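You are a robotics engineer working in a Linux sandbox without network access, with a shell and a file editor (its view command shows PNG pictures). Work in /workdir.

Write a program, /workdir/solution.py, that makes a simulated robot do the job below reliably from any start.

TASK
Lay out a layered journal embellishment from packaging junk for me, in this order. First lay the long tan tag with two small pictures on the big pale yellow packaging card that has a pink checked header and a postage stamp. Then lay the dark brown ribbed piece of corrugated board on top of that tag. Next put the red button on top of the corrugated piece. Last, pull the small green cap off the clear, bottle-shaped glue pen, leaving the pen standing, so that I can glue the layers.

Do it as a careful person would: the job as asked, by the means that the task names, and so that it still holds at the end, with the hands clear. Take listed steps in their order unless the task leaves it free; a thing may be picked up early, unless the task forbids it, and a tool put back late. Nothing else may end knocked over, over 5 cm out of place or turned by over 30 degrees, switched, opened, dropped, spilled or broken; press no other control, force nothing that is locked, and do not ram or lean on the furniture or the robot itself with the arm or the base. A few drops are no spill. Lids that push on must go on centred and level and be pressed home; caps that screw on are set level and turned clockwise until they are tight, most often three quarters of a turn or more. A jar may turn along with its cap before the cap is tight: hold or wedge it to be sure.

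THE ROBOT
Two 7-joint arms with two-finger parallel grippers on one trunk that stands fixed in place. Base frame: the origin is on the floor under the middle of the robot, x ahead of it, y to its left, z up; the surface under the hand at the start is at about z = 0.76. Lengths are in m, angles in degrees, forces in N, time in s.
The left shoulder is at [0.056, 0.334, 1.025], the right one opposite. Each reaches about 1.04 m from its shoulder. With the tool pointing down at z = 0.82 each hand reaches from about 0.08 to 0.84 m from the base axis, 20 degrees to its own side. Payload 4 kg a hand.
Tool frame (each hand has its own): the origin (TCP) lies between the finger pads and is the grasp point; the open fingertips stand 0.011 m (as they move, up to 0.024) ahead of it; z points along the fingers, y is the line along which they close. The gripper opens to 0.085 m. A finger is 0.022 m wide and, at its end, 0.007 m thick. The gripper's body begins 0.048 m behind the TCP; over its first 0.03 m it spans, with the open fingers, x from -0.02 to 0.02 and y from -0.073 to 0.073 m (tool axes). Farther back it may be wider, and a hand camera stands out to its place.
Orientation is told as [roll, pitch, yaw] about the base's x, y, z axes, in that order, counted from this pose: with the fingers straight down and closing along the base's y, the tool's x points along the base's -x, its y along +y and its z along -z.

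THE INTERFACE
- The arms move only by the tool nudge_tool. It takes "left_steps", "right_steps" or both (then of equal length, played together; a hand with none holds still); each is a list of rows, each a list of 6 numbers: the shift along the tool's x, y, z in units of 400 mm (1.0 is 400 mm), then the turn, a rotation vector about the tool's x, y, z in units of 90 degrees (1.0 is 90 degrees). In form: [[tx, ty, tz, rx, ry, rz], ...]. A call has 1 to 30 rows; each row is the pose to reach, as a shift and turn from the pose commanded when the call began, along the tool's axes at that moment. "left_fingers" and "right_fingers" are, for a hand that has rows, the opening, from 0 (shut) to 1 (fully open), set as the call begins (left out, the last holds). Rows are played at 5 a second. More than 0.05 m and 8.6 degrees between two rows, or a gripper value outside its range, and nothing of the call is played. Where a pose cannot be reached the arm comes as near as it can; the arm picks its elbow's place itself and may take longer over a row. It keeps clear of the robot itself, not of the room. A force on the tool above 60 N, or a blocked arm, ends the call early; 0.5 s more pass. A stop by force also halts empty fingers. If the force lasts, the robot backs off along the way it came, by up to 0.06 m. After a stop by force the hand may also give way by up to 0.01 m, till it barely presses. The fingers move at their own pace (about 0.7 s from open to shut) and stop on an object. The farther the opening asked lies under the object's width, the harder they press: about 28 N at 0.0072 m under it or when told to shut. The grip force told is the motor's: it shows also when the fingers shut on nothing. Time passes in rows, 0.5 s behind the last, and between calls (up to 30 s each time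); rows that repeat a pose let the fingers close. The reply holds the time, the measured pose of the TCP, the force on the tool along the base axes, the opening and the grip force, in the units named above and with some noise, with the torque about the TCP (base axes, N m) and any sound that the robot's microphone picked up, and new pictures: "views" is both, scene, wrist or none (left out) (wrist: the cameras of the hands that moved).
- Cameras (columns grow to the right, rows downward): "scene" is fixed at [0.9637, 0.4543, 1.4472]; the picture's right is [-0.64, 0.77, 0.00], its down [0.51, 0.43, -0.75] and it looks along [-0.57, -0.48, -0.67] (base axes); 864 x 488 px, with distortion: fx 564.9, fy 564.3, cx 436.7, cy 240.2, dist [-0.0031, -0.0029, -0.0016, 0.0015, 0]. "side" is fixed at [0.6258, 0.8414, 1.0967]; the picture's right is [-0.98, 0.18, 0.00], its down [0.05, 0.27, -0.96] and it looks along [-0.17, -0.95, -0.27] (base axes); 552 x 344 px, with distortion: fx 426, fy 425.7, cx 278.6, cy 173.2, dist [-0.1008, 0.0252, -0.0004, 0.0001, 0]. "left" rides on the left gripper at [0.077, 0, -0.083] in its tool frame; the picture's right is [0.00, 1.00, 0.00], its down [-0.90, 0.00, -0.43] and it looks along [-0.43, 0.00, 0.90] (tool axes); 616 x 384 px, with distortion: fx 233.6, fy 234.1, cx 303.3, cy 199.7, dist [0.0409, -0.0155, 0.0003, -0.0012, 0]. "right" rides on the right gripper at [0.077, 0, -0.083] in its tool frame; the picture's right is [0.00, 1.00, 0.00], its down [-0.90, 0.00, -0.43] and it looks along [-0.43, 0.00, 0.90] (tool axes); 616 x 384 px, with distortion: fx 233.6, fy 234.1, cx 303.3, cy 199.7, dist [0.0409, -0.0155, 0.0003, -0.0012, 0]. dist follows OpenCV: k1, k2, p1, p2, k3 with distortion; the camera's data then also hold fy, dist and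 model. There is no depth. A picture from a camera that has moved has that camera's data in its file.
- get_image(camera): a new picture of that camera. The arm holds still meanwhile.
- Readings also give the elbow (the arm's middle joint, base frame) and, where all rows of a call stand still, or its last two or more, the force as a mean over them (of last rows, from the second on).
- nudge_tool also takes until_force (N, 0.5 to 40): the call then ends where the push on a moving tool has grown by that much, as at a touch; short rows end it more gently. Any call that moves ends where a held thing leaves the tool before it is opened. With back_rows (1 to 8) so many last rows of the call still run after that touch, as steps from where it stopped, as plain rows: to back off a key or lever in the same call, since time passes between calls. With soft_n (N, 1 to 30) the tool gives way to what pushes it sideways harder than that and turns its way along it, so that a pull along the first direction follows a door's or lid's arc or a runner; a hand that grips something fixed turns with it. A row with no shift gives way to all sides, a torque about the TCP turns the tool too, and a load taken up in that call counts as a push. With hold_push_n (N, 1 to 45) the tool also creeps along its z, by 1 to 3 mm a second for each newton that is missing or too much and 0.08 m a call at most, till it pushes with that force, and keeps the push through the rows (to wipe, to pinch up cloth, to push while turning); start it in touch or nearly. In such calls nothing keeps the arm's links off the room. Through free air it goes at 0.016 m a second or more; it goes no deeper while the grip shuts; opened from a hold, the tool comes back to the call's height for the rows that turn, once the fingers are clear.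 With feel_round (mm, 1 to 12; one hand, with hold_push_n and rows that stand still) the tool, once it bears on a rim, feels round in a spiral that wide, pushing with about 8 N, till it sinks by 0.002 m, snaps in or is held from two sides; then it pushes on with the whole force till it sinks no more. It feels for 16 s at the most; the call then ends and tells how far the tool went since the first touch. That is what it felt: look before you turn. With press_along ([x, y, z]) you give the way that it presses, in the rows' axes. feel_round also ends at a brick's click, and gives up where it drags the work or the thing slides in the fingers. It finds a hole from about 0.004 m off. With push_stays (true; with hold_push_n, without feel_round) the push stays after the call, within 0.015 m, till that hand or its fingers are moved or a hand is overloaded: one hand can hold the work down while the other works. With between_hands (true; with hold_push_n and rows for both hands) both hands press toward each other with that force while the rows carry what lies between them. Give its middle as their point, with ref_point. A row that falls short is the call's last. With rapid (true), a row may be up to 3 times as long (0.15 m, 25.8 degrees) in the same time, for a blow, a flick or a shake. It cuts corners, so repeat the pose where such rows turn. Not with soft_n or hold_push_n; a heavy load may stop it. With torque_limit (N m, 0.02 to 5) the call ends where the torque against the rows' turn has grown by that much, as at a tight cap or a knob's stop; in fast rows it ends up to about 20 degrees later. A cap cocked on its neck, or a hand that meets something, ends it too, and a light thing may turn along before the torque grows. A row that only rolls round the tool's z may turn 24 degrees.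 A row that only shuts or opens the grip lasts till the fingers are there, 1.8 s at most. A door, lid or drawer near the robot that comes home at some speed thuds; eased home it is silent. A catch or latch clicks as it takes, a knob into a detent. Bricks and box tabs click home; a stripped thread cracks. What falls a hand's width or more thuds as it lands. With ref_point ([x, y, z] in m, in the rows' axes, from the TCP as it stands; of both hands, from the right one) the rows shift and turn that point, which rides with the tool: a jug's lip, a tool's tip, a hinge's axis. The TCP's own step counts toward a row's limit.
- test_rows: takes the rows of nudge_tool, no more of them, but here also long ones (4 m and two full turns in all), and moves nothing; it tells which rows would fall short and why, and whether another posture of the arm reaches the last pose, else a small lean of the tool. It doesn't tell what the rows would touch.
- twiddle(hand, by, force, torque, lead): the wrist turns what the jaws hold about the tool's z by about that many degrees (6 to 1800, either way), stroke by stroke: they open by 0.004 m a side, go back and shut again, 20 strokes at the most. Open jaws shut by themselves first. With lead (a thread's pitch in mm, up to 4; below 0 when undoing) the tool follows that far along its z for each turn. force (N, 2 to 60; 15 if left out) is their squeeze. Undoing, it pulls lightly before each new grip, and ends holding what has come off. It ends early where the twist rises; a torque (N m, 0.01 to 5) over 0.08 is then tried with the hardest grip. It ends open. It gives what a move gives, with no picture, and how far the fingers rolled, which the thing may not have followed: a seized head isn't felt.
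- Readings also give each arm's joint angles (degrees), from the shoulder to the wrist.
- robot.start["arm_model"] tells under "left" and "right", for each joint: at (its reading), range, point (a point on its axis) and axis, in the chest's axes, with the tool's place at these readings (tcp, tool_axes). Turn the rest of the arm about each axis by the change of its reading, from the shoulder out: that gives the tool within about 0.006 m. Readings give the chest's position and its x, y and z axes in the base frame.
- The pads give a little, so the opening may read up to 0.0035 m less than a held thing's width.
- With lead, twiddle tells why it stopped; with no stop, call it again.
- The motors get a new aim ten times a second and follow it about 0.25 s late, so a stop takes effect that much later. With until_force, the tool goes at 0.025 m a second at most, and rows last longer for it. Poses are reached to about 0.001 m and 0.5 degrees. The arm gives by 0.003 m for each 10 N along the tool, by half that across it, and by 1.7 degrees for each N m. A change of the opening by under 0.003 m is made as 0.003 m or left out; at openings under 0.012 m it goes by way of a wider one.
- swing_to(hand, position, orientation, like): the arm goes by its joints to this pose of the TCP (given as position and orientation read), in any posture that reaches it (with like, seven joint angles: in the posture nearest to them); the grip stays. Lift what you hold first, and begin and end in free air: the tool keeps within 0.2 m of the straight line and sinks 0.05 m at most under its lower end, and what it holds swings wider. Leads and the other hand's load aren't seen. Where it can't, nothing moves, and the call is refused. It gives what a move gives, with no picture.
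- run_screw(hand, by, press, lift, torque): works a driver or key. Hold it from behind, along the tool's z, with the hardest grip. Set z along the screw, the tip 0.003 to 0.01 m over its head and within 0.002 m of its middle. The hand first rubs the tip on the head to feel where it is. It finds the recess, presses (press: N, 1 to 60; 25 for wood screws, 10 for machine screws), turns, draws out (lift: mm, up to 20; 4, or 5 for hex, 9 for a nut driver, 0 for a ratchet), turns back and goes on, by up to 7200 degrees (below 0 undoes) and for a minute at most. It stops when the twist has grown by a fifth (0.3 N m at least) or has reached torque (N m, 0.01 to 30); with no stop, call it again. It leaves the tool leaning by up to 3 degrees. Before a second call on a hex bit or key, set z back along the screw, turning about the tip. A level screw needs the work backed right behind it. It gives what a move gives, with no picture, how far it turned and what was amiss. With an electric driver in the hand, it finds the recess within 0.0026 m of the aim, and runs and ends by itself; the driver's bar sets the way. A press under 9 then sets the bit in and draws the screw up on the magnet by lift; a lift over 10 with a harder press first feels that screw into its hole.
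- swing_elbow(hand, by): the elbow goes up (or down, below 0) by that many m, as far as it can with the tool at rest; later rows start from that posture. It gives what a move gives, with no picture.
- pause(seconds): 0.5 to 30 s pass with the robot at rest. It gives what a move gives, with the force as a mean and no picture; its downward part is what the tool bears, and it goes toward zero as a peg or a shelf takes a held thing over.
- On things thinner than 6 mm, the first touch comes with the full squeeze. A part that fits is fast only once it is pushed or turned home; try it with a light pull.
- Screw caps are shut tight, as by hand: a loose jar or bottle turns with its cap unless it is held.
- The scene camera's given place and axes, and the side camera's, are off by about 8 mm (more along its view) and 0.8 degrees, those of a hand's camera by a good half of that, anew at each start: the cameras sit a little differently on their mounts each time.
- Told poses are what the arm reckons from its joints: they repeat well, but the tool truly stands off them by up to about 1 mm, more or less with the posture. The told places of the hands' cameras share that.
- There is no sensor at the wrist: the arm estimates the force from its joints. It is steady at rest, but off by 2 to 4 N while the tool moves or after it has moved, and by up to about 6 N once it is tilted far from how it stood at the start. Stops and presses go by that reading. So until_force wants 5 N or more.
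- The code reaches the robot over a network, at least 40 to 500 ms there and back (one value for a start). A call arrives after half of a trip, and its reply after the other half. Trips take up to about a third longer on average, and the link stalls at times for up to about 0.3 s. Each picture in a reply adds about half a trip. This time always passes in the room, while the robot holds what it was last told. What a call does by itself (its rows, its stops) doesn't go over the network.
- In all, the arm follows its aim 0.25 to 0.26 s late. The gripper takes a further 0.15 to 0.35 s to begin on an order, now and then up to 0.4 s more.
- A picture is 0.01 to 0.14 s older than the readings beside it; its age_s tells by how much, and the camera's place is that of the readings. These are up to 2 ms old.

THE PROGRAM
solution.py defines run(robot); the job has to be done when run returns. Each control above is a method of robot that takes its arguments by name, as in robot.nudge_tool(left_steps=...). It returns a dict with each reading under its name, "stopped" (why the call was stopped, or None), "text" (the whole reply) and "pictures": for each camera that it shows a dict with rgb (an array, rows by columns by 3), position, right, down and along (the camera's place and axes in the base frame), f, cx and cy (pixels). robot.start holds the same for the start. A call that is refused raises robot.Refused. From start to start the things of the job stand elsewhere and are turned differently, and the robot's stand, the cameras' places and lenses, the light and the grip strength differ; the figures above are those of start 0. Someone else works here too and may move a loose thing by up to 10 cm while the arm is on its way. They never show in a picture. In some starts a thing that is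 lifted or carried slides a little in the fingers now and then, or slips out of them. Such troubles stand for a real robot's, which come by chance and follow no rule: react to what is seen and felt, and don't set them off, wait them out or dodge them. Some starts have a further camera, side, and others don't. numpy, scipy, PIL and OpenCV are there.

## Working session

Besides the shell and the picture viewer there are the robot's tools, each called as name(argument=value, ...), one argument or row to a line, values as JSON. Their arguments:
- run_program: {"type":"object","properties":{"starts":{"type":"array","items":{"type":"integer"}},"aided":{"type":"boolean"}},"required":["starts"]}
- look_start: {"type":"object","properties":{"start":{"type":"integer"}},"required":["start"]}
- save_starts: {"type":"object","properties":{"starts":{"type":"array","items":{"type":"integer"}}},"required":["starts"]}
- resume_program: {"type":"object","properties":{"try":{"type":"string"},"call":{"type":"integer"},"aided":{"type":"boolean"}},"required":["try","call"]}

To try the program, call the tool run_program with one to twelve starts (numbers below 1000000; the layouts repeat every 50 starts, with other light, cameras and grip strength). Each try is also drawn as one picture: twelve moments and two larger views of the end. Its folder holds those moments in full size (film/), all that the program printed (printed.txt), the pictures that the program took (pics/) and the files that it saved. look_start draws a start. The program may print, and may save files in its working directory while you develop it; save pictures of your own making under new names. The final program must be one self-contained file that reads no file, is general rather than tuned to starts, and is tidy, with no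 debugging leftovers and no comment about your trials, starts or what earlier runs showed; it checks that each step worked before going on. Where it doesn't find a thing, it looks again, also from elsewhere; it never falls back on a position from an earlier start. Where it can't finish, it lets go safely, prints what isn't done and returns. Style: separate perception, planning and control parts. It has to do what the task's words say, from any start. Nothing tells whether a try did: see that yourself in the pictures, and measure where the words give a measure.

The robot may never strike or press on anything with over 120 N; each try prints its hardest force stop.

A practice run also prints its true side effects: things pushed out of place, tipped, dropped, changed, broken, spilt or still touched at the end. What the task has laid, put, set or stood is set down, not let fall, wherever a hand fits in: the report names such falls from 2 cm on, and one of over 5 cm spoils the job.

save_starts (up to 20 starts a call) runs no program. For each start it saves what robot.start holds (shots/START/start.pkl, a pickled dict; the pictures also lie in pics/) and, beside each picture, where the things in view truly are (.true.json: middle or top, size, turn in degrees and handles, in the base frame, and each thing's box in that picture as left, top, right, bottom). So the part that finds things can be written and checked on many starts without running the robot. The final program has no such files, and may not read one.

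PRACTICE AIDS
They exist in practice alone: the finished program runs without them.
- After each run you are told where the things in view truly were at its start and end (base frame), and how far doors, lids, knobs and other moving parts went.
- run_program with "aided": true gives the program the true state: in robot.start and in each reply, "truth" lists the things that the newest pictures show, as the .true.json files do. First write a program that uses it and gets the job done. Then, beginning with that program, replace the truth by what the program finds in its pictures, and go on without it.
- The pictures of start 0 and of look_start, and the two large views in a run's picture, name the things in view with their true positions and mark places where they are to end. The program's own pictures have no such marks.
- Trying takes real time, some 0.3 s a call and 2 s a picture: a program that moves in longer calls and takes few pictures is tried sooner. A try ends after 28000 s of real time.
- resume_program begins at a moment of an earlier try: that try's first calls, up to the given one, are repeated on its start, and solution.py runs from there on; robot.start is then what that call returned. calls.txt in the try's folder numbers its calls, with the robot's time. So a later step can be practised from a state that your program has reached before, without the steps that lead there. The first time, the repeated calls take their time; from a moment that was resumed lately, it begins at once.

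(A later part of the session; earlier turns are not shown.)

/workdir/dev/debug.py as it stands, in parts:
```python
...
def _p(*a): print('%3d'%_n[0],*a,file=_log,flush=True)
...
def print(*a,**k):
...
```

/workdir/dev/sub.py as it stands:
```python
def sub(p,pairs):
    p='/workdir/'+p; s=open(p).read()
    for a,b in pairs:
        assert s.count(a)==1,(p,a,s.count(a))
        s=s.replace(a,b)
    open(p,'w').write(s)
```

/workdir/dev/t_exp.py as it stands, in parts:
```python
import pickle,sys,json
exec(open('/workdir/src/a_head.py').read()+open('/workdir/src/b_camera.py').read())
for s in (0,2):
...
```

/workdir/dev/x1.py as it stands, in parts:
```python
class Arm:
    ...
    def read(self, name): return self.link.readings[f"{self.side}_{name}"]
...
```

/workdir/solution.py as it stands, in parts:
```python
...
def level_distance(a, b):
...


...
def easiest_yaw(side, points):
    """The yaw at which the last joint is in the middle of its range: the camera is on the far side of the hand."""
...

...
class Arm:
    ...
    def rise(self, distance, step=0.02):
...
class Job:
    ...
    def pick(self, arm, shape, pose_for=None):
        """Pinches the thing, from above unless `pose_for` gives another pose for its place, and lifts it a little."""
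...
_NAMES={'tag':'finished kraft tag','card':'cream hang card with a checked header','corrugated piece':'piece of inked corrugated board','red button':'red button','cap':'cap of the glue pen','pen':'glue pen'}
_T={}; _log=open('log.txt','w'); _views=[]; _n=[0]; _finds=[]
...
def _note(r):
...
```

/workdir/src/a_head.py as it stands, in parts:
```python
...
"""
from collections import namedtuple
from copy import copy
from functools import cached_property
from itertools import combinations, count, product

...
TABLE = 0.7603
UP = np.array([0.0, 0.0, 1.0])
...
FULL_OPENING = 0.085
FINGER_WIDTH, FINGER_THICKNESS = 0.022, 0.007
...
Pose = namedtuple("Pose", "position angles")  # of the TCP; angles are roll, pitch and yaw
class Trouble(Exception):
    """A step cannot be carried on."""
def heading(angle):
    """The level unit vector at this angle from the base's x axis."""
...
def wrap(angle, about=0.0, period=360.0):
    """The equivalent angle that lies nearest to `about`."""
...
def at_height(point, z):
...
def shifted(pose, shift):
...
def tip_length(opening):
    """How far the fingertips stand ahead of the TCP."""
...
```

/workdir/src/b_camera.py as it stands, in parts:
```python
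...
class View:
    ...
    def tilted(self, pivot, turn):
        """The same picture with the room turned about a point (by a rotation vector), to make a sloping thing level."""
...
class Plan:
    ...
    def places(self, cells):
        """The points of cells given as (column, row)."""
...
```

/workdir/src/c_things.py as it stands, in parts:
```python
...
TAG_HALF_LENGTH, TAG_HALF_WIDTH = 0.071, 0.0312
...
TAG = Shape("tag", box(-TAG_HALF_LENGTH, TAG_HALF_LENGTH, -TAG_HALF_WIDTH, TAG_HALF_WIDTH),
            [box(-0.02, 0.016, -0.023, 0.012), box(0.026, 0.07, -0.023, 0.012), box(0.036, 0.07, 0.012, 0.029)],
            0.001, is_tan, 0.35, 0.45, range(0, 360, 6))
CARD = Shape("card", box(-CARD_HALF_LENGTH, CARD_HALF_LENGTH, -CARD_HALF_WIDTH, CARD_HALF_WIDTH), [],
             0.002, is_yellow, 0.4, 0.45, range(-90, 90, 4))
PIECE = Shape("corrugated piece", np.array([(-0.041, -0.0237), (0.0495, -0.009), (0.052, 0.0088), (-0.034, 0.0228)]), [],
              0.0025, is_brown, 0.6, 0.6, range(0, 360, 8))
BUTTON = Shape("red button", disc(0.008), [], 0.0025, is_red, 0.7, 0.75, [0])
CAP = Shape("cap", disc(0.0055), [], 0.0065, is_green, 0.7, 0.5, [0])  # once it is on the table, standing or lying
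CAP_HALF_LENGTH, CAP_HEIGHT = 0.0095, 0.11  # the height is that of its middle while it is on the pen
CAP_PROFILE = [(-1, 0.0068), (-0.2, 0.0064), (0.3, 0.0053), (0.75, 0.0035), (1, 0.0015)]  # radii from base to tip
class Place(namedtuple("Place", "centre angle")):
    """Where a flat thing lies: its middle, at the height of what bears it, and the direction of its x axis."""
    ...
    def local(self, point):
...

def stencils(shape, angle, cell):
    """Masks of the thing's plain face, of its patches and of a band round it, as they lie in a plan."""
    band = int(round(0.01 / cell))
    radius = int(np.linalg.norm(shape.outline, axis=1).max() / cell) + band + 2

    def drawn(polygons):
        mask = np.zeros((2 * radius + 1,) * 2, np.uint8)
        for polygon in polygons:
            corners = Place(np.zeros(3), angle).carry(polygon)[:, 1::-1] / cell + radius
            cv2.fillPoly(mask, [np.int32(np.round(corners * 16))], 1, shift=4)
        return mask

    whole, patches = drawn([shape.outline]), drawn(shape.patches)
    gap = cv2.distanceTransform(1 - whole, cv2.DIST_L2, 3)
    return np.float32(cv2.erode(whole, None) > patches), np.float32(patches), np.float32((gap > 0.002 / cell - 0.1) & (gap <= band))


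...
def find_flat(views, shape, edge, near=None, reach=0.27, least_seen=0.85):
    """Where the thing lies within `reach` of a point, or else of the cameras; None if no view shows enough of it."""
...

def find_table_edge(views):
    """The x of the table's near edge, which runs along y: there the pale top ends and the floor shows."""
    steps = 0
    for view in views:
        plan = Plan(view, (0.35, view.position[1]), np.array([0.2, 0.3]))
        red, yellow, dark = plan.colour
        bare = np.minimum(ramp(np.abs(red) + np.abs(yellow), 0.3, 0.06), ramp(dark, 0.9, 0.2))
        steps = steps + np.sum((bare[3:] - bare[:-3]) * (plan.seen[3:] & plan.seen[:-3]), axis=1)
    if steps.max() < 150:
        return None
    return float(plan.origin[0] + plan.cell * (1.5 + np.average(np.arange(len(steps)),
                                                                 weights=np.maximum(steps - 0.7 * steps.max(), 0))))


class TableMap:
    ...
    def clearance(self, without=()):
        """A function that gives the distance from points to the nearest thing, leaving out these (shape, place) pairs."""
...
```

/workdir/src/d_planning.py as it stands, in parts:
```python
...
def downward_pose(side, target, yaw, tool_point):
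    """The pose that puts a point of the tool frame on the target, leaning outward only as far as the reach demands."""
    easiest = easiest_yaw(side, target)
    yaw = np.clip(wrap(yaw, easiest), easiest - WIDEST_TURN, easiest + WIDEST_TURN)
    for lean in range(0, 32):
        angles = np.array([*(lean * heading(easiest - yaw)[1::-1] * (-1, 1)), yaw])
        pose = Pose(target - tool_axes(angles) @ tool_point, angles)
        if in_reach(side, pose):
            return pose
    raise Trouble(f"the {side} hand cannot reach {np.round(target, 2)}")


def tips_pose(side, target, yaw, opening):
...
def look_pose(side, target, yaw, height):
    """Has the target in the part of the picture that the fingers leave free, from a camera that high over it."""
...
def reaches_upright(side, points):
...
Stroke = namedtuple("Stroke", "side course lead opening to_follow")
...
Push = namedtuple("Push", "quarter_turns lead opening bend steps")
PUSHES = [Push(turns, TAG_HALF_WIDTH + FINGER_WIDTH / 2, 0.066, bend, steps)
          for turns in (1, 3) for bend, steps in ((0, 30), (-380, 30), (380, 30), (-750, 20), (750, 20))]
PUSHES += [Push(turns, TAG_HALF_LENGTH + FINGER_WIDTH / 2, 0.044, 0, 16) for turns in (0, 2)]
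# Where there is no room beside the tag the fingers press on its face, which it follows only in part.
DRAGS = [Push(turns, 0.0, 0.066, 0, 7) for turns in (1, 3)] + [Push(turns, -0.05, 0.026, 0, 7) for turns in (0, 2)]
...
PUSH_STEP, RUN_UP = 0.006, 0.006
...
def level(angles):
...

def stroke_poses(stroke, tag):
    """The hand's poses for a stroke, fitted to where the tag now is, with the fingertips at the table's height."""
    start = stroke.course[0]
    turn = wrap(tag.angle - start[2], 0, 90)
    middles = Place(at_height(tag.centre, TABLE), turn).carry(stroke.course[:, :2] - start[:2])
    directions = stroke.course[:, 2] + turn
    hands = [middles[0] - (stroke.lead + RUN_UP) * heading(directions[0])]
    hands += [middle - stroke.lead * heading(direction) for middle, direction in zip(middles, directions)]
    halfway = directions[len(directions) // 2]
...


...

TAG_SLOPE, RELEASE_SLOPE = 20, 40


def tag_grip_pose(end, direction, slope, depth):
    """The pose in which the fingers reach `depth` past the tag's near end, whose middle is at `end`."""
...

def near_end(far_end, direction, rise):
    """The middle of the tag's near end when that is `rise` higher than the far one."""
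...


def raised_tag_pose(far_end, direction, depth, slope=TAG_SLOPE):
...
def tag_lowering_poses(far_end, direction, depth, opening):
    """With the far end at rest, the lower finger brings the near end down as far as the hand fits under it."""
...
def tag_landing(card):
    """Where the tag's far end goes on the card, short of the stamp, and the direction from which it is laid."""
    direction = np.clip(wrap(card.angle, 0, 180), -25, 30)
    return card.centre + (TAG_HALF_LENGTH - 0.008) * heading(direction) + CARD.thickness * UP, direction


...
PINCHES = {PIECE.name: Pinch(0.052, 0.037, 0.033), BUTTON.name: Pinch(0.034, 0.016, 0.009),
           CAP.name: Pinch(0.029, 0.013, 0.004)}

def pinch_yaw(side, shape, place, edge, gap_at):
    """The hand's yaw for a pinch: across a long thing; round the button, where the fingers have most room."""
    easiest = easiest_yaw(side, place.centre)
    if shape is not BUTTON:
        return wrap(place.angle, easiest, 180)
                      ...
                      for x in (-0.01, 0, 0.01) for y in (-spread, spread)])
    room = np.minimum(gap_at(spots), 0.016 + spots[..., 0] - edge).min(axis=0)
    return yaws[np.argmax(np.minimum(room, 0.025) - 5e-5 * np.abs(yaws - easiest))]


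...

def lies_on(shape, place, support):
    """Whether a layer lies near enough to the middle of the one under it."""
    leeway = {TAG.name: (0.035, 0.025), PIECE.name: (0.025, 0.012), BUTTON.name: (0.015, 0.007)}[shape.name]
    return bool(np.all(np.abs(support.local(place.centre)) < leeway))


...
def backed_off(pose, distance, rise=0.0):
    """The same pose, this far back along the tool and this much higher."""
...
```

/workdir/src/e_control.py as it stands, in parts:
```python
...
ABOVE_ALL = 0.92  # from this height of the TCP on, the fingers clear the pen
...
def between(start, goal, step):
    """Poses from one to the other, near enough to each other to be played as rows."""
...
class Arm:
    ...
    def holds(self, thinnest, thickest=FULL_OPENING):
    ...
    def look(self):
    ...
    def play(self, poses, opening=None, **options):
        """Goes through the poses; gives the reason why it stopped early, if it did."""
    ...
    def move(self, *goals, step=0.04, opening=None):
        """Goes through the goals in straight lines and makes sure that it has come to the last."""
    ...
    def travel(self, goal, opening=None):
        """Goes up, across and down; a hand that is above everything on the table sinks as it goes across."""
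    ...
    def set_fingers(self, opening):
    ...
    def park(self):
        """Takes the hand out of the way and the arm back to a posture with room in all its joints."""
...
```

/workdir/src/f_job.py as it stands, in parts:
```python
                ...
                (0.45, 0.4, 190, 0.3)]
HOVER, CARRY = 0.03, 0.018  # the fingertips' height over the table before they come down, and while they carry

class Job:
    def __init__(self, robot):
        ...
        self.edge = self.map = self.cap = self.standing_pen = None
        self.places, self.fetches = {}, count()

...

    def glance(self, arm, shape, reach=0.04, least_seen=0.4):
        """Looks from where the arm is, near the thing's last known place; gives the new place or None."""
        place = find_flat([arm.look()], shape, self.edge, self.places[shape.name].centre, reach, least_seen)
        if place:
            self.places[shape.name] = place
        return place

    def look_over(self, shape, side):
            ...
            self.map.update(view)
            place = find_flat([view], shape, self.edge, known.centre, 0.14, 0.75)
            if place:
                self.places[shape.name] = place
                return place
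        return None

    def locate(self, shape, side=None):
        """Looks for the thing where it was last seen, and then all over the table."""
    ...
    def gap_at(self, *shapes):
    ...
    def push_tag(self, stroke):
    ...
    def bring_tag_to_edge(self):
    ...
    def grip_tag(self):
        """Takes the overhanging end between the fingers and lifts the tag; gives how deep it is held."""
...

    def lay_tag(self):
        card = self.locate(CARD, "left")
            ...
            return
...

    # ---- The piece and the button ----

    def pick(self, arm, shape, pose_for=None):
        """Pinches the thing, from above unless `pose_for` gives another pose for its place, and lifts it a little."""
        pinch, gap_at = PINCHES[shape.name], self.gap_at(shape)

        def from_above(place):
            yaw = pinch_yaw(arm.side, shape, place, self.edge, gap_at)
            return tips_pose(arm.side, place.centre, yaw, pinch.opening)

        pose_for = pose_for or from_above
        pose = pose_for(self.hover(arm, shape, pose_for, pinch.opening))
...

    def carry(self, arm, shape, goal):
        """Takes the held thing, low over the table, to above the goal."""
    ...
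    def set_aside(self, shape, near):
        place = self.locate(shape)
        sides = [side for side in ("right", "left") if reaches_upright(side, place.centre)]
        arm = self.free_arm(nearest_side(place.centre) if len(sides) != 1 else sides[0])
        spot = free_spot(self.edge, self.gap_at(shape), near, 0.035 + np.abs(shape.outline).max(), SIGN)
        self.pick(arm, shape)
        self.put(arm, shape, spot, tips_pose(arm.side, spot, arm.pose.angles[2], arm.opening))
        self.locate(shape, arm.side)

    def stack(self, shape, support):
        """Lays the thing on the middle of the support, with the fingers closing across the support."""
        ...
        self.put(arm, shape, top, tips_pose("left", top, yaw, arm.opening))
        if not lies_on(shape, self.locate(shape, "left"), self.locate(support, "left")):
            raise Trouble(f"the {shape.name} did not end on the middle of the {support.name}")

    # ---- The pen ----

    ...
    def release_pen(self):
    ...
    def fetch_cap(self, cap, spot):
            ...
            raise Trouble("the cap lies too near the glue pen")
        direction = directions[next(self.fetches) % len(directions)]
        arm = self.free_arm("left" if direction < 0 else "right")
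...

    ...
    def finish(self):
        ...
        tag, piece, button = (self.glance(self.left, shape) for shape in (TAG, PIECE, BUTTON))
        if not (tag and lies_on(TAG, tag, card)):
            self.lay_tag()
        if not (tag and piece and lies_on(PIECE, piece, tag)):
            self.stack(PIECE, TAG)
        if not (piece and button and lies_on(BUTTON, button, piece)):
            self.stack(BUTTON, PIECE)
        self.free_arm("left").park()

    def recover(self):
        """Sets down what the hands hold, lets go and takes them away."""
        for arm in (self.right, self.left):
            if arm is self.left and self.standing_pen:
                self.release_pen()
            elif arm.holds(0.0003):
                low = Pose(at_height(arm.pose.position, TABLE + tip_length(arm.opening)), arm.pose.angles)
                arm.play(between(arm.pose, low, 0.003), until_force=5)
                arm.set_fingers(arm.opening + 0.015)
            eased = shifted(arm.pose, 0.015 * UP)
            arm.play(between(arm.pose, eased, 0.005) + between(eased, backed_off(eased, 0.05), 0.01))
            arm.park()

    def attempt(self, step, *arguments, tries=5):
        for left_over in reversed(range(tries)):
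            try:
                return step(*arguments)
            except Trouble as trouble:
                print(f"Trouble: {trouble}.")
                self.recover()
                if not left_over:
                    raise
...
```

View /tmp/o.png

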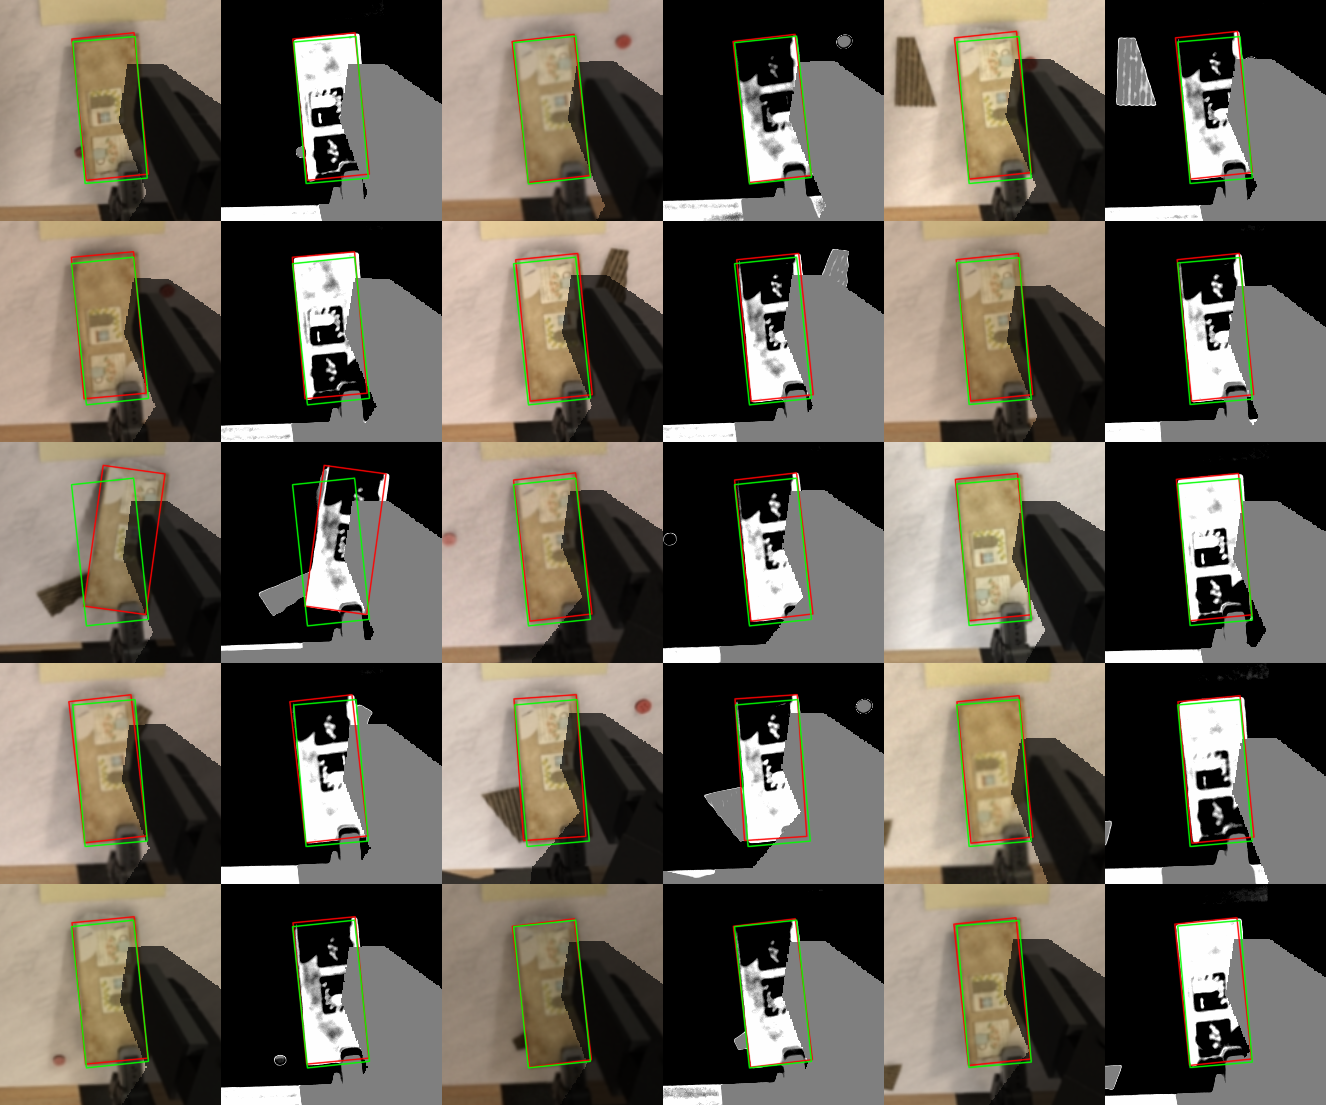

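```bash
cd /workdir; cp -r src /tmp/src_bak_028; python3 - <<'E'
exec(open('dev/sub.py').read())
sub('src/a_head.py',[('from copy import copy\n','from contextlib import suppress\nfrom copy import copy\n'),
 ('from collections import namedtuple\n','from collections import Counter, namedtuple\n'),
 ('from itertools import combinations, count, product','from itertools import combinations, product')])
sub('src/c_things.py',[('''CAP_HALF_LENGTH, CAP_HEIGHT =''','''LOWER_LAYERS = {CARD.name: [], TAG.name: [CARD], PIECE.name: [CARD, TAG], BUTTON.name: [CARD, TAG, PIECE],
                CAP.name: [CARD, TAG, PIECE]}
CAP_HALF_LENGTH, CAP_HEIGHT ='''),
('''def stencils(shape, angle, cell):''','''def beyond(shape, place, points):
    """How far points lie outside a flat thing's outline; below zero inside it."""
    corners = place.carry(shape.outline)[:, :2]
    sides = np.roll(corners, -1, axis=0) - corners
    normals = sides[:, ::-1] * (1, -1) / np.linalg.norm(sides, axis=1, keepdims=True)
    return np.sum((points[..., None, :2] - corners) * normals, axis=-1).max(axis=-1)


def stencils(shape, angle, cell):'''),
('''def find_table_edge(views):''','''def find_tag_slide(view, end, direction, slope, edge):
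    """How far the held tag's middle is from where it would be if it sloped down from `end` in this direction; or None."""
    middle = end + TAG_HALF_LENGTH * heading(direction)
    place = find_flat([view.tilted(end, -slope * heading(direction + 90))], TAG, edge, middle, 0.04, 0.4)
    return place and place.centre - middle


def find_table_edge(views):''')])
sub('src/d_planning.py',[('''    """The pose that puts a point of the tool frame on the target, leaning outward only as far as the reach demands."""
''','''    """Puts a point of the tool frame on the target, leaning only as the reach demands and best with both fingers level."""
'''),
('''    for lean in range(0, 32):
        angles = np.array([*(lean * heading(easiest - yaw)[1::-1] * (-1, 1)), yaw])
''','''    pitch, roll, _ = heading(yaw - easiest)
    for lean in [(0, k * np.sign(pitch)) for k in range(13)] + [(k * roll, k * pitch) for k in range(32)]:
        angles = np.array([*lean, yaw])
'''),
('''def stroke_poses(stroke, tag):''','''def inward_stroke(tag, card):
    """For a tag with only its far end on the card, a push along itself till the fingers are at the card; or None."""
    direction = wrap(tag.angle, card.angle, 180)
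    middles, half = tag.centre + PUSH_STEP * np.arange(30)[:, None] * heading(direction), TAG_HALF_LENGTH * heading(direction)
    middles = middles[np.logical_and.accumulate(beyond(CARD, card, middles - half) > 0.004)]
    if len(middles) < 2 or beyond(CARD, card, tag.centre + half) > -0.003 or not lies_on(TAG, middles[-1], card, AMPLE):
        return None
    return Stroke("left", np.c_[middles[:, :2], np.full(len(middles), direction)], END_PUSH.lead, END_PUSH.opening, 0)


def stroke_poses(stroke, tag):'''),
('''PUSHES += [Push(turns, TAG_HALF_LENGTH + FINGER_WIDTH / 2, 0.044, 0, 16) for turns in (0, 2)]
''','''END_PUSH = Push(0, TAG_HALF_LENGTH + FINGER_WIDTH / 2, 0.044, 0, 16)
PUSHES += [END_PUSH, END_PUSH._replace(quarter_turns=2)]
'''),
('''TAG_SLOPE, RELEASE_SLOPE = 20, 40
''','''TAG_SLOPE, TAG_DROOP, RELEASE_SLOPE = 20, 3, 40
'''),
('''def near_end(far_end, direction, rise):''','''def held_end(pose, depth):
    """The middle of the tag's near end and the direction of its far one, for a hand that holds it in this pose."""
    direction = pose.angles[2] - 90
    return pose.position - tag_grip_pose(np.zeros(3), direction, TAG_SLOPE, depth).position, direction


def near_end(far_end, direction, rise):'''),
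('(TAG_HALF_LENGTH - 0.008) * heading(direction) + CARD','(TAG_HALF_LENGTH - 0.004) * heading(direction) + CARD'),
('''def pinch_yaw(side, shape, place, edge, gap_at):
    """The hand's yaw for a pinch: across a long thing; round the button, where the fingers have most room."""
''','''def pinch_yaw(side, shape, place, edge, gap_at, under, beside):
    """The hand's yaw for a pinch: across a long thing; round the button, where the fingers have most room.

    `under` and `beside` are the (shape, place) pairs of the layers that bear the thing and of those that do not.
    A finger has to come down on each of the former, or the layer would be pinched too.
    """
'''),
('''    room = np.minimum(gap_at(spots), 0.016 + spots[..., 0] - edge).min(axis=0)
    return yaws[np.argmax(np.minimum(room, 0.025) - 5e-5 * np.abs(yaws - easiest))]
''','''    gaps = [gap_at(spots), 0.016 + spots[..., 0] - edge] + [0.01 + beyond(*layer, spots) for layer in beside]
    rooms = [gap.min(axis=0) for gap in gaps] + [0.022 - beyond(*layer, spots).min(axis=0) for layer in under]
    return yaws[np.argmax(np.minimum(np.min(rooms, axis=0), 0.025) - 5e-5 * np.abs(yaws - easiest))]
'''),
('''def lies_on(shape, place, support):
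    """Whether a layer lies near enough to the middle of the one under it."""
    leeway = {TAG.name: (0.035, 0.025), PIECE.name: (0.025, 0.012), BUTTON.name: (0.015, 0.007)}[shape.name]
    return bool(np.all(np.abs(support.local(place.centre)) < leeway))
''','''# How far a layer's middle may be from that of the one under it, along and across; and a factor that still has it well borne.
LEEWAYS, AMPLE = {TAG.name: (0.035, 0.025), PIECE.name: (0.022, 0.012), BUTTON.name: (0.015, 0.007)}, 1.6


def lies_on(shape, middle, support, factor=1.0):
    return bool(np.all(np.abs(support.local(middle)) < factor * np.array(LEEWAYS[shape.name])))
''')])
s=open('src/f_job.py').read()
a=s.index('    def lay_tag(self):'); b=s.index('    # ---- The piece and the button')
s=s[:a]+'''    def carry_tag(self, depth):
        """Takes the tag over the card while the left hand watches both; gives the landing that the hand is to aim for."""
        arm, watcher, slide = self.right, self.left, np.zeros(3)
        watcher.travel(look_pose("left", self.places[CARD.name].centre + (0.0, 0.07, 0), 180, 0.28), FULL_OPENING)
        for short in (0.17, 0.0, 0.0):
            view = watcher.look()
            self.spot(view, CARD, 0.12, 0.4)
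            seen = find_tag_slide(view, *held_end(arm.pose, depth), TAG_SLOPE + TAG_DROOP, self.edge)
            slide = slide if seen is None else seen
            far_end, direction = tag_landing(self.places[CARD.name])
            self.places[TAG.name] = Place(far_end - (TAG_HALF_LENGTH + short) * heading(direction), direction)
            pose = raised_tag_pose(far_end - slide, direction, depth)
            arm.move(shifted(pose, 0.016 * UP - short * heading(direction)), step=0.02)
        return far_end - slide, direction

    def put_tag(self, far_end, direction, depth):
        arm = self.right
        arm.move(shifted(raised_tag_pose(far_end, direction, depth), 0.002 * UP), step=0.004)
        arm.set_fingers(0.02)
        arm.play(tag_lowering_poses(far_end, direction, depth, 0.02))
        arm.move(shifted(arm.pose, -0.035 * heading(direction)), step=0.003)
        arm.move(shifted(arm.pose, 0.08 * UP - 0.05 * heading(direction)))

    def lay_tag(self):
        card, tag = self.locate(CARD, "left"), self.locate(TAG)
        if not lies_on(TAG, tag.centre, card, AMPLE) and not inward_stroke(tag, card):
            self.bring_tag_to_edge()
            depth = self.grip_tag()
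            self.put_tag(*self.carry_tag(depth), depth)
            tag, card = self.locate(TAG, "left"), self.glance(self.left, CARD) or self.places[CARD.name]
        if not lies_on(TAG, tag.centre, card) and inward_stroke(tag, card):
            self.push_tag(inward_stroke(tag, card))
            tag, card = self.locate(TAG, "left"), self.glance(self.left, CARD) or card
        if not lies_on(TAG, tag.centre, card, AMPLE):
            raise Trouble("the tag did not end on the card")

'''+s[b:]
open('src/f_job.py','w').write(s)
sub('src/f_job.py',[('self.places, self.fetches = {}, count()','self.places, self.pinches = {}, Counter()'),
('''    def glance(self, arm, shape, reach=0.04, least_seen=0.4):
        """Looks from where the arm is, near the thing's last known place; gives the new place or None."""
        place = find_flat([arm.look()], shape, self.edge, self.places[shape.name].centre, reach, least_seen)
        if place:
            self.places[shape.name] = place
        return place
''','''    def layers_at(self, shape, point):
        """The (shape, place) pairs of the layers that would bear the thing at this point, and those of the other lower ones."""
        layers = [(layer, self.places[layer.name]) for layer in LOWER_LAYERS[shape.name] if self.places[layer.name]]
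        return ([layer for layer in layers if beyond(*layer, point) < 0],
                [layer for layer in layers if beyond(*layer, point) >= 0])

    def spot(self, view, shape, reach, least_seen):
        """Finds the thing near its last known place; keeps and gives the new place, or gives None."""
        place = find_flat([view], shape, self.edge, self.places[shape.name].centre, reach, least_seen)
        if place:
            under, _ = self.layers_at(shape, place.centre)
            height = TABLE + sum(layer.thickness for layer, _ in under)
            place = self.places[shape.name] = place._replace(centre=at_height(place.centre, height))
        return place

    def glance(self, arm, shape):
        return self.spot(arm.look(), shape, 0.04, 0.4)
'''),
('''            place = find_flat([view], shape, self.edge, known.centre, 0.14, 0.75)
            if place:
                self.places[shape.name] = place
                return place
''','''            if self.spot(view, shape, 0.14, 0.75):
                return self.places[shape.name]
'''),
('''        pinch, gap_at = PINCHES[shape.name], self.gap_at(shape)

        def from_above(place):
            yaw = pinch_yaw(arm.side, shape, place, self.edge, gap_at)
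            return tips_pose(arm.side, place.centre, yaw, pinch.opening)

''','''        pinch, known = PINCHES[shape.name], (shape, self.places[shape.name])
        self.pinches[shape.name] += 1

        def from_above(place):
            under, beside = self.layers_at(shape, place.centre)
            yaw = pinch_yaw(arm.side, shape, place, self.edge, self.map.clearance([known, *under]), under, beside)
            return tips_pose(arm.side, place.centre, yaw, pinch.opening)

'''),
('''        place = self.locate(shape)
        if not reaches_upright("left", place.centre) or place.centre[1] < -0.16:
            self.set_aside(shape, np.array([self.edge + 0.15, 0.0]))
        base = self.locate(support, "left")
        if lies_on(shape, self.places[shape.name], base):
            return
''','''        place = self.locate(shape)
        if place.centre[1] < -0.16 or place.centre[1] < 0 and not reaches_upright("left", place.centre):
            self.set_aside(shape, np.array([self.edge + 0.15, 0.0]))
        base = self.locate(support, "left")
        if self.is_laid(shape, support):
            return
'''),
('''        if not lies_on(shape, self.locate(shape, "left"), self.locate(support, "left")):
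            raise''','''        self.locate(shape, "left")
        self.locate(support, "left")
        if not self.is_laid(shape, support):
            raise'''),
('''    def stack(self, shape, support):''','''    def is_laid(self, shape, support):
        """Whether the thing lies on the middle of the support; after several pinches, well on it will do."""
        factor = AMPLE if self.pinches[shape.name] > 3 else 1.0
        return lies_on(shape, self.places[shape.name].centre, self.places[support.name], factor)

    def stack(self, shape, support):'''),
('directions[next(self.fetches) % len(directions)]','directions[self.pinches[CAP.name] % len(directions)]'),
('''        if not (tag and lies_on(TAG, tag, card)):
            self.lay_tag()
        if not (tag and piece and lies_on(PIECE, piece, tag)):
            self.stack(PIECE, TAG)
        if not (piece and button and lies_on(BUTTON, button, piece)):
''','''        if not (tag and lies_on(TAG, tag.centre, card, AMPLE)):
            self.lay_tag()
        if not (piece and self.is_laid(PIECE, TAG)):
            self.stack(PIECE, TAG)
        if not (button and self.is_laid(BUTTON, PIECE)):
'''),
('''    def recover(self):
        """Sets down what the hands hold, lets go and takes them away."""
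        for arm in (self.right, self.left):
            if arm is self.left and self.standing_pen:
                self.release_pen()
            elif arm.holds(0.0003):
                low = Pose(at_height(arm.pose.position, TABLE + tip_length(arm.opening)), arm.pose.angles)
                arm.play(between(arm.pose, low, 0.003), until_force=5)
                arm.set_fingers(arm.opening + 0.015)
            eased = shifted(arm.pose, 0.015 * UP)
            arm.play(between(arm.pose, eased, 0.005) + between(eased, backed_off(eased, 0.05), 0.01))
            arm.park()

    def attempt(self, step, *arguments, tries=5):
        for left_over in reversed(range(tries)):
            try:
                return step(*arguments)
            except Trouble as trouble:
                print(f"Trouble: {trouble}.")
                self.recover()
''','''    def withdraw(self, arm):
        """Sets down what the hand holds, lets go and takes it away."""
        if arm is self.left and self.standing_pen:
            self.release_pen()
        elif arm.holds(0.0003):
            low = Pose(at_height(arm.pose.position, TABLE + tip_length(arm.opening)), arm.pose.angles)
            arm.play(between(arm.pose, low, 0.003), until_force=5)
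            arm.set_fingers(arm.opening + 0.015)
        if arm.pose.position[2] < ABOVE_ALL:
            eased = shifted(arm.pose, 0.015 * UP)
            arm.play(between(arm.pose, eased, 0.005) + between(eased, backed_off(eased, 0.05), 0.01))
        arm.park()

    def attempt(self, step, *arguments):
        for left_over in reversed(range(TRIES)):
            try:
                return step(*arguments)
            except Trouble as trouble:
                print(f"Trouble: {trouble}.")
                for arm in (self.right, self.left):
                    with suppress(Trouble):
                        self.withdraw(arm)
'''),
('HOVER, CARRY = 0.03','TRIES = 7  # of each step\nHOVER, CARRY = 0.03')])
E
cat >> dev/debug.py <<'E'
_fs=find_tag_slide
def find_tag_slide(*a):
    x=_fs(*a); _p('   slide',x if x is None else np.round(x*1000,1)); return x
E
dev/build.sh debug; cat > /tmp/t.py <<'E'
exec(open('dev/lib.py').read())
for yaw in (161,188,100,250,-20):
    print(yaw,tips_pose('left',np.array([0.777,0.095,0.763]),yaw,0.04))
exec(open('/tmp/src_bak_028/d_planning.py').read())
for yaw in (161,188,100,250,-20):
    print(yaw,tips_pose('left',np.array([0.777,0.095,0.763]),yaw,0.04))
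E
python3 /tmp/t.py; sed -n 1,12p runs/028_start15/calls.txt | cut -c1-100; grep -n -E "^ *(7[5-9])\b" runs/028_start15/calls.txt | cut -c1-120
```

```text
1554 solution.py
161 Pose(position=array([0.7741, 0.096 , 0.7851]), angles=array([  0.,   8., 161.]))
188 Pose(position=array([0.7735, 0.0945, 0.785 ]), angles=array([  0.,   9., 188.]))
100 Pose(position=array([0.7741, 0.096 , 0.7851]), angles=array([ -7.0412,   3.7976, 100.    ]))
250 Pose(position=array([0.7741, 0.096 , 0.7851]), angles=array([  7.9966,   0.2318, 250.    ]))
-20 Pose(position=array([0.7747, 0.0976, 0.785 ]), angles=array([  0.    ,  -9.    , 311.6605]))
161 Pose(position=array([0.7741, 0.096 , 0.7851]), angles=array([ -0.0922,   7.9995, 161.    ]))
188 Pose(position=array([0.7741, 0.096 , 0.7851]), angles=array([  3.5495,   7.1694, 188.    ]))
100 Pose(position=array([0.7741, 0.096 , 0.7851]), angles=array([ -7.0412,   3.7976, 100.    ]))
250 Pose(position=array([0.7741, 0.096 , 0.7851]), angles=array([  7.9966,   0.2318, 250.    ]))
-20 Pose(position=array([0.7741, 0.096 , 0.7851]), angles=array([  4.    ,  -6.9282, 311.6605]))
1 4.2 s swing_to
2 8.5 s swing_to
3 10.7 s nudge_tool
4 10.8 s get_image
5 13.2 s nudge_tool
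6 13.3 s get_image
7 16.0 s nudge_tool
8 16.2 s get_image
9 19.2 s nudge_tool
10 19.4 s get_image
11 23.7 s nudge_tool
12 32.6 s swing_to
75:75 191.2 s nudge_tool
76:76 191.4 s get_image
77:77 192.6 s get_image
78:78 195.5 s nudge_tool
79:79 195.6 s get_image
```

```bash
cd /workdir; cat > dev/e13.py <<'E'
def _drop(job,shape,support,dx,dy,turn):
    arm=job.left; job.locate(shape,'left'); base=job.locate(support,'left')
    yaw=wrap(base.angle,easiest_yaw('left',base.centre),180); job.pick(arm,shape)
    if level_distance(arm.pose.position,base.centre)>0.12: job.carry(arm,shape,tips_pose('left',base.centre+0.16*heading(yaw),yaw,arm.opening))
    job.carry(arm,shape,tips_pose('left',base.centre+dx*heading(yaw)+dy*heading(yaw+90),yaw+turn,arm.opening))
    arm.set_fingers(arm.opening+0.012); arm.rise(0.04)
def _state():
    return ' '.join('%s%s'%(k[:3],_T[v]['centre']+[_T[v]['yaw']]) for k,v in _NAMES.items() if k in('card','tag','corrugated piece','red button') and v in _T)
def run(robot):
    _note(robot.start); _n[0]=0
    job=Job(robot); job.attempt(job.survey); job.attempt(job.lay_tag)
    for shape,support,specs in ((PIECE,TAG,[(0.11,0,0),(0.075,0,0),(0.04,0,0),(0.02,0.018,20)]),(BUTTON,PIECE,[(0.1,0,0),(0.08,0,0),(0.06,0,0),(0.047,0,0),(0.035,0,0),(0.022,0.004,0),(0,0.014,0)])):
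        job.attempt(job.stack,shape,support)
        for spec in specs:
            try:
                job.attempt(_drop,job,shape,support,*spec); job.pinches.clear(); job.locate(shape,'left'); print('DROPPED',shape.name,spec,_state())
                job.attempt(job.stack,shape,support); print('   AFTER',job.pinches[shape.name],_state())
            except Trouble as e: print('FAILED',e)
E
cat dev/e13.py >> solution.py
```

```text
(no output)
```

run_program(
  starts=[15,11,12],
  aided=true,
)

```text
start 15: the program crashed; ended at 1853 s after 825 calls; force stops 0; side effects: button red on the floor; button red was dropped, not set down; picture: runs/029_start15/film.png
truly, at the start (base frame, m): finished kraft tag middle [0.527, -0.122, 0.761], turned -127.0 degrees; cream hang card with a checked header middle [0.777, 0.095, 0.762], turned -85.0 degrees; piece of inked corrugated board middle [0.499, 0.102, 0.761], turned 125.0 degrees; red button middle [0.643, -0.022, 0.761], turned 133.0 degrees; glue pen middle [0.836, -0.018, 0.818], turned -116.0 degrees; blue button middle [0.565, 0.22, 0.761], turned -90.0 degrees; strip of white gauze middle [0.695, -0.33, 0.761], its own corners [[0.673, -0.26, 0.761], [0.681, -0.405, 0.76], [0.717, -0.403, 0.76], [0.707, -0.257, 0.762]], 96% lying open; barcode flap of the game carton middle [0.739, 0.302, 0.772], turned to -0.0 degrees (shut -5.0, open 150.0); blue side tab of the game carton middle [0.767, 0.219, 0.772], turned to -0.0 degrees (shut -5.0, open 150.0); rose-gold stapler middle [0.779, -0.111, 0.774], turned 13.0 degrees; staple magazine middle [0.777, -0.1, 0.774], turned to -0.0 degrees (shut 0.0, open 4.0); stapler arm middle [0.78, -0.078, 0.774], turned to -0.0 degrees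 (shut 0.0, open 7.0); strip of peeled liner middle [0.8, -0.23, 0.76], turned -90.0 degrees; plain white card middle [0.803, 0.107, 0.76], turned -97.0 degrees; cap of the glue pen middle [0.835, -0.019, 0.871], turned -116.0 degrees; long white offcut middle [0.774, 0.386, 0.76], turned -89.0 degrees
truly, at the end (base frame, m): finished kraft tag middle [0.796, 0.035, 0.763], turned 9.0 degrees; cream hang card with a checked header middle [0.808, 0.037, 0.762], turned -81.0 degrees; piece of inked corrugated board middle [0.787, 0.041, 0.764], turned 100.0 degrees; red button middle [0.227, 0.173, 0.001], turned 171.0 degrees; glue pen middle [0.839, -0.031, 0.817], turned -118.0 degrees; short white slip of paper middle [0.65, -0.5, 0.76], its own corners [[0.641, -0.489, 0.76], [0.657, -0.511, 0.76], [0.662, -0.508, 0.76], [0.662, -0.508, 0.76]], 100% lying open; blue button middle [0.565, 0.22, 0.761], turned -90.0 degrees; strip of white gauze middle [0.695, -0.33, 0.761], its own corners [[0.673, -0.26, 0.761], [0.681, -0.405, 0.76], [0.717, -0.403, 0.76], [0.707, -0.257, 0.762]], 96% lying open; barcode flap of the game carton middle [0.741, 0.3, 0.77], turned to -2.5 degrees (shut -5.0, open 150.0); blank manila tag middle [0.76, 0.5, 0.76], turned -84.0 degrees; long white offcut middle [0.774, 0.386, 0.76], turned -89.0 degrees
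truly, parts that move: barcode flap of the game carton turns from -5 (shut) to 150 (open) degrees: -0 at the start, -2.6 to -0 on the way, -2.5 at the end; blue side tab of the game carton turns from -5 (shut) to 150 (open) degrees: -0 at the start, -1.3 to -0 on the way, -1.3 at the end; staple magazine turns from 0 (shut) to 4 (open) degrees: -0 at the start, -0 to -0 on the way, -0 at the end; stapler arm turns from 0 (shut) to 7 (open) degrees: -0 at the start, -0 to -0 on the way, -0 at the end; punch lever turns from 0 (shut) to 22 (open) degrees: -0 at the start, -0 to -0 on the way, -0 at the end; narrow dust flap of the white box turns from 155 (shut) to 0 (open) degrees: -0 at the start, -0 to -0 on the way, -0 at the end
.
FAILED the fingers did not get hold of the corrugated piece
Trouble: the fingers did not get hold of the corrugated piece.
Trouble: the fingers did not get hold of the corrugated piece.
Trouble: the fingers did not get hold of the corrugated piece.
Trouble: the fingers did not get hold of the corrugated piece.
Trouble: the fingers did not get hold of the corrugated piece.
Trouble: the fingers did not get hold of the corrugated piece.
Trouble: the fingers did not get hold of the corrugated piece.
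FAILED the fingers did not get hold of the corrugated piece
Trouble: the fingers did not get hold of the corrugated piece.
Trouble: the fingers did not get hold of the corrugated piece.
Trouble: the fingers did not get hold of the corrugated piece.
Trouble: the fingers did not get hold of the corrugated piece.
Trouble: the fingers did not get hold of the corrugated piece.
Trouble: the fingers did not get hold of the corrugated piece.
Trouble: the fingers did not get hold of the corrugated piece.
FAILED the fingers did not get hold of the corrugated piece
Trouble: the fingers did not get hold of the corrugated piece.
Trouble: the fingers did not get hold of the corrugated piece.
Trouble: the fingers did not get hold of the corrugated piece.
Trouble: the fingers did not get hold of the corrugated piece.
Trouble: the fingers did not get hold of the corrugated piece.
Trouble: the fingers did not get hold of the corrugated piece.
Trouble: the fingers did not get hold of the corrugated piece.
FAILED the fingers did not get hold of the corrugated piece
Trouble: the red button slipped out.
Trouble: the red button was not found.
Trouble: the red button was not found.
Trouble: the red button was not found.
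Trouble: the red button was not found.
Trouble: the red button was not found.
Trouble: the red button was not found.
Traceback (most recent call last):
  File "solution.py", line 1567, in run
    job.attempt(job.stack,shape,support)
    ~~~~~~~~~~~^^^^^^^^^^^^^^^^^^^^^^^^^
  File "solution.py", line 1463, in attempt
    return step(*arguments)
  File "solution.py", line 1293, in stack
    place = self.locate(shape)
  File "solution.py", line 1123, in locate
    raise Trouble(f"the {shape.name} was not found")
<run_path>.Trouble: the red button was not found

start 11: the program crashed; ended at 406 s after 174 calls; force stops 0; side effects: none; picture: runs/029_start11/film.png
truly, at the start (base frame, m): finished kraft tag middle [0.49, -0.142, 0.761], turned -45.0 degrees; cream hang card with a checked header middle [0.677, 0.145, 0.762], turned -85.0 degrees; piece of inked corrugated board middle [0.402, 0.162, 0.761], turned -133.0 degrees; red button middle [0.42, 0.255, 0.761], turned 147.0 degrees; glue pen middle [0.736, 0.032, 0.818], turned -116.0 degrees; blue button middle [0.465, 0.27, 0.761], turned -90.0 degrees; blue side tab of the game carton middle [0.667, 0.269, 0.772], turned to -0.0 degrees (shut -5.0, open 150.0); barcode flap of the game carton middle [0.639, 0.352, 0.772], turned to -0.0 degrees (shut -5.0, open 150.0); plain white card middle [0.703, 0.157, 0.76], turned -97.0 degrees; cap of the glue pen middle [0.735, 0.031, 0.871], turned -116.0 degrees; windmill postage stamp middle [0.753, 0.177, 0.763], turned -86.0 degrees; long white offcut middle [0.674, 0.436, 0.76], turned -89.0 degrees; strip of white gauze middle [0.595, -0.28, 0.761], its own corners [[0.573, -0.21, 0.761], [0.581, -0.355, 0.76], [0.617, -0.353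, 0.76], [0.607, -0.206, 0.762]], 96% lying open; plum-headed sticker card sealed in its sleeve middle [0.774, 0.177, 0.761], turned -132.0 degrees; flattened game carton middle [0.775, 0.338, 0.77], turned -90.0 degrees; rose-gold stapler middle [0.679, -0.061, 0.774], turned 13.0 degrees
truly, at the end (base frame, m): finished kraft tag middle [0.586, 0.247, 0.765], turned -12.0 degrees; cream hang card with a checked header middle [0.677, 0.145, 0.762], turned -85.0 degrees; piece of inked corrugated board middle [0.402, 0.162, 0.761], turned -133.0 degrees; red button middle [0.37, 0.299, 0.761], turned 147.0 degrees; glue pen middle [0.736, 0.032, 0.818], turned -116.0 degrees; short white slip of paper middle [0.55, -0.45, 0.76], its own corners [[0.541, -0.439, 0.76], [0.557, -0.461, 0.76], [0.562, -0.458, 0.76], [0.562, -0.458, 0.76]], 100% lying open; blue button middle [0.465, 0.27, 0.761], turned -90.0 degrees; barcode flap of the game carton middle [0.639, 0.352, 0.772], turned to -0.2 degrees (shut -5.0, open 150.0); strip of white gauze middle [0.595, -0.28, 0.761], its own corners [[0.573, -0.21, 0.761], [0.581, -0.355, 0.76], [0.617, -0.353, 0.76], [0.607, -0.206, 0.762]], 96% lying open; long white offcut middle [0.674, 0.436, 0.76], turned -89.0 degrees; blank manila tag middle [0.66, 0.55, 0.76], turned -84.0 degrees; blue side tab of the game carton middle [0.667, 0.269, 0.77], turned to -5.0 degrees (shut -5.0, open 150.0); punch lever middle [0.755, -0.37, 0.81], turned to -0.0 degrees (shut 0.0, open 22.0); one-hole punch middle [0.74, -0.37, 0.78], turned -90.0 degrees
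truly, parts that move: blue side tab of the game carton turns from -5 (shut) to 150 (open) degrees: -0 at the start, -5 to -0 on the way, -5 at the end; barcode flap of the game carton turns from -5 (shut) to 150 (open) degrees: -0 at the start, -0.2 to -0 on the way, -0.2 at the end; punch lever turns from 0 (shut) to 22 (open) degrees: -0 at the start, -0 to -0 on the way, -0 at the end; staple magazine turns from 0 (shut) to 4 (open) degrees: -0 at the start, -0 to -0 on the way, -0 at the end; stapler arm turns from 0 (shut) to 7 (open) degrees: -0 at the start, -0 to -0 on the way, -0 at the end
Trouble: the tag did not end on the card.
Trouble: no way was found to slide the tag.
Trouble: no way was found to slide the tag.
Trouble: no way was found to slide the tag.
Trouble: no way was found to slide the tag.
Trouble: no way was found to slide the tag.
Trouble: no way was found to slide the tag.
Traceback (most recent call last):
  File "solution.py", line 1565, in run
    job=Job(robot); job.attempt(job.survey); job.attempt(job.lay_tag)
                                             ~~~~~~~~~~~^^^^^^^^^^^^^
  File "solution.py", line 1463, in attempt
    return step(*arguments)
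  File "solution.py", line 1226, in lay_tag
    self.bring_tag_to_edge()
    ~~~~~~~~~~~~~~~~~~~~~~^^
  File "solution.py", line 1171, in bring_tag_to_edge
    self.clear_the_way(tag, movable)
    ~~~~~~~~~~~~~~~~~~^^^^^^^^^^^^^^
  File "solution.py", line 1178, in clear_the_way
    raise Trouble("no way was found to slide the tag")
<run_path>.Trouble: no way was found to slide the tag

start 12: the program crashed; ended at 403 s after 194 calls; force stops 0; side effects: none; picture: runs/029_start12/film.png
truly, at the start (base frame, m): finished kraft tag middle [0.437, -0.211, 0.761], turned -158.0 degrees; cream hang card with a checked header middle [0.727, 0.095, 0.762], turned -85.0 degrees; piece of inked corrugated board middle [0.487, 0.063, 0.761], turned -51.0 degrees; red button middle [0.528, 0.183, 0.761], turned -91.0 degrees; glue pen middle [0.786, -0.018, 0.818], turned -116.0 degrees; blue button middle [0.515, 0.22, 0.761], turned -90.0 degrees; barcode flap of the game carton middle [0.689, 0.302, 0.772], turned to -0.0 degrees (shut -5.0, open 150.0); blue side tab of the game carton middle [0.717, 0.219, 0.772], turned to -0.0 degrees (shut -5.0, open 150.0); long white offcut middle [0.724, 0.386, 0.76], turned -89.0 degrees; plain white card middle [0.753, 0.107, 0.76], turned -97.0 degrees; cap of the glue pen middle [0.785, -0.019, 0.871], turned -116.0 degrees; strip of white gauze middle [0.645, -0.33, 0.761], its own corners [[0.623, -0.26, 0.761], [0.631, -0.405, 0.76], [0.667, -0.403, 0.76], [0.657, -0.256, 0.762]], 96% lying open; windmill postage stamp middle [0.803, 0.127, 0.763], turned -86.0 degrees; flattened game carton middle [0.825, 0.288, 0.77], turned -90.0 degrees; blank manila tag middle [0.71, 0.5, 0.76], turned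 -84.0 degrees; rose-gold stapler middle [0.729, -0.111, 0.774], turned 13.0 degrees
truly, at the end (base frame, m): finished kraft tag middle [0.623, 0.206, 0.767], turned -175.0 degrees; cream hang card with a checked header middle [0.727, 0.095, 0.762], turned -85.0 degrees; piece of inked corrugated board middle [0.487, 0.063, 0.761], turned -51.0 degrees; red button middle [0.419, 0.271, 0.761], turned -88.0 degrees; glue pen middle [0.786, -0.018, 0.818], turned -116.0 degrees; short white slip of paper middle [0.6, -0.5, 0.76], its own corners [[0.591, -0.489, 0.76], [0.607, -0.511, 0.76], [0.612, -0.508, 0.76], [0.612, -0.508, 0.76]], 100% lying open; blue button middle [0.515, 0.22, 0.761], turned -90.0 degrees; strip of white gauze middle [0.645, -0.33, 0.761], its own corners [[0.623, -0.26, 0.761], [0.631, -0.405, 0.76], [0.667, -0.403, 0.76], [0.657, -0.256, 0.762]], 96% lying open; barcode flap of the game carton middle [0.689, 0.302, 0.771], turned to -0.5 degrees (shut -5.0, open 150.0); blank manila tag middle [0.71, 0.5, 0.76], turned -84.0 degrees; long white offcut middle [0.724, 0.386, 0.76], turned -89.0 degrees; punch lever middle [0.805, -0.42, 0.81], turned to -0.0 degrees (shut 0.0, open 22.0); blue side tab of the game carton middle [0.717, 0.219, 0.772], turned to 0.2 degrees (shut -5.0, open 150.0)
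truly, parts that move: barcode flap of the game carton turns from -5 (shut) to 150 (open) degrees: -0 at the start, -0.5 to -0 on the way, -0.5 at the end; blue side tab of the game carton turns from -5 (shut) to 150 (open) degrees: -0 at the start, -0.1 to 0.2 on the way, 0.2 at the end; punch lever turns from 0 (shut) to 22 (open) degrees: -0 at the start, -0 to -0 on the way, -0 at the end; staple magazine turns from 0 (shut) to 4 (open) degrees: -0 at the start, -0 to -0 on the way, -0 at the end; stapler arm turns from 0 (shut) to 7 (open) degrees: -0 at the start, -0 to -0 on the way, -0 at the end
Trouble: the tag did not end on the card.
Trouble: the fingers did not get hold of the red button.
Trouble: no way was found to slide the tag.
Trouble: no way was found to slide the tag.
Trouble: no way was found to slide the tag.
Trouble: no way was found to slide the tag.
Trouble: no way was found to slide the tag.
Traceback (most recent call last):
  File "solution.py", line 1565, in run
    job=Job(robot); job.attempt(job.survey); job.attempt(job.lay_tag)
                                             ~~~~~~~~~~~^^^^^^^^^^^^^
  File "solution.py", line 1463, in attempt
    return step(*arguments)
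  File "solution.py", line 1226, in lay_tag
    self.bring_tag_to_edge()
    ~~~~~~~~~~~~~~~~~~~~~~^^
  File "solution.py", line 1171, in bring_tag_to_edge
    self.clear_the_way(tag, movable)
    ~~~~~~~~~~~~~~~~~~^^^^^^^^^^^^^^
  File "solution.py", line 1178, in clear_the_way
    raise Trouble("no way was found to slide the tag")
<run_path>.Trouble: no way was found to slide the tag
```

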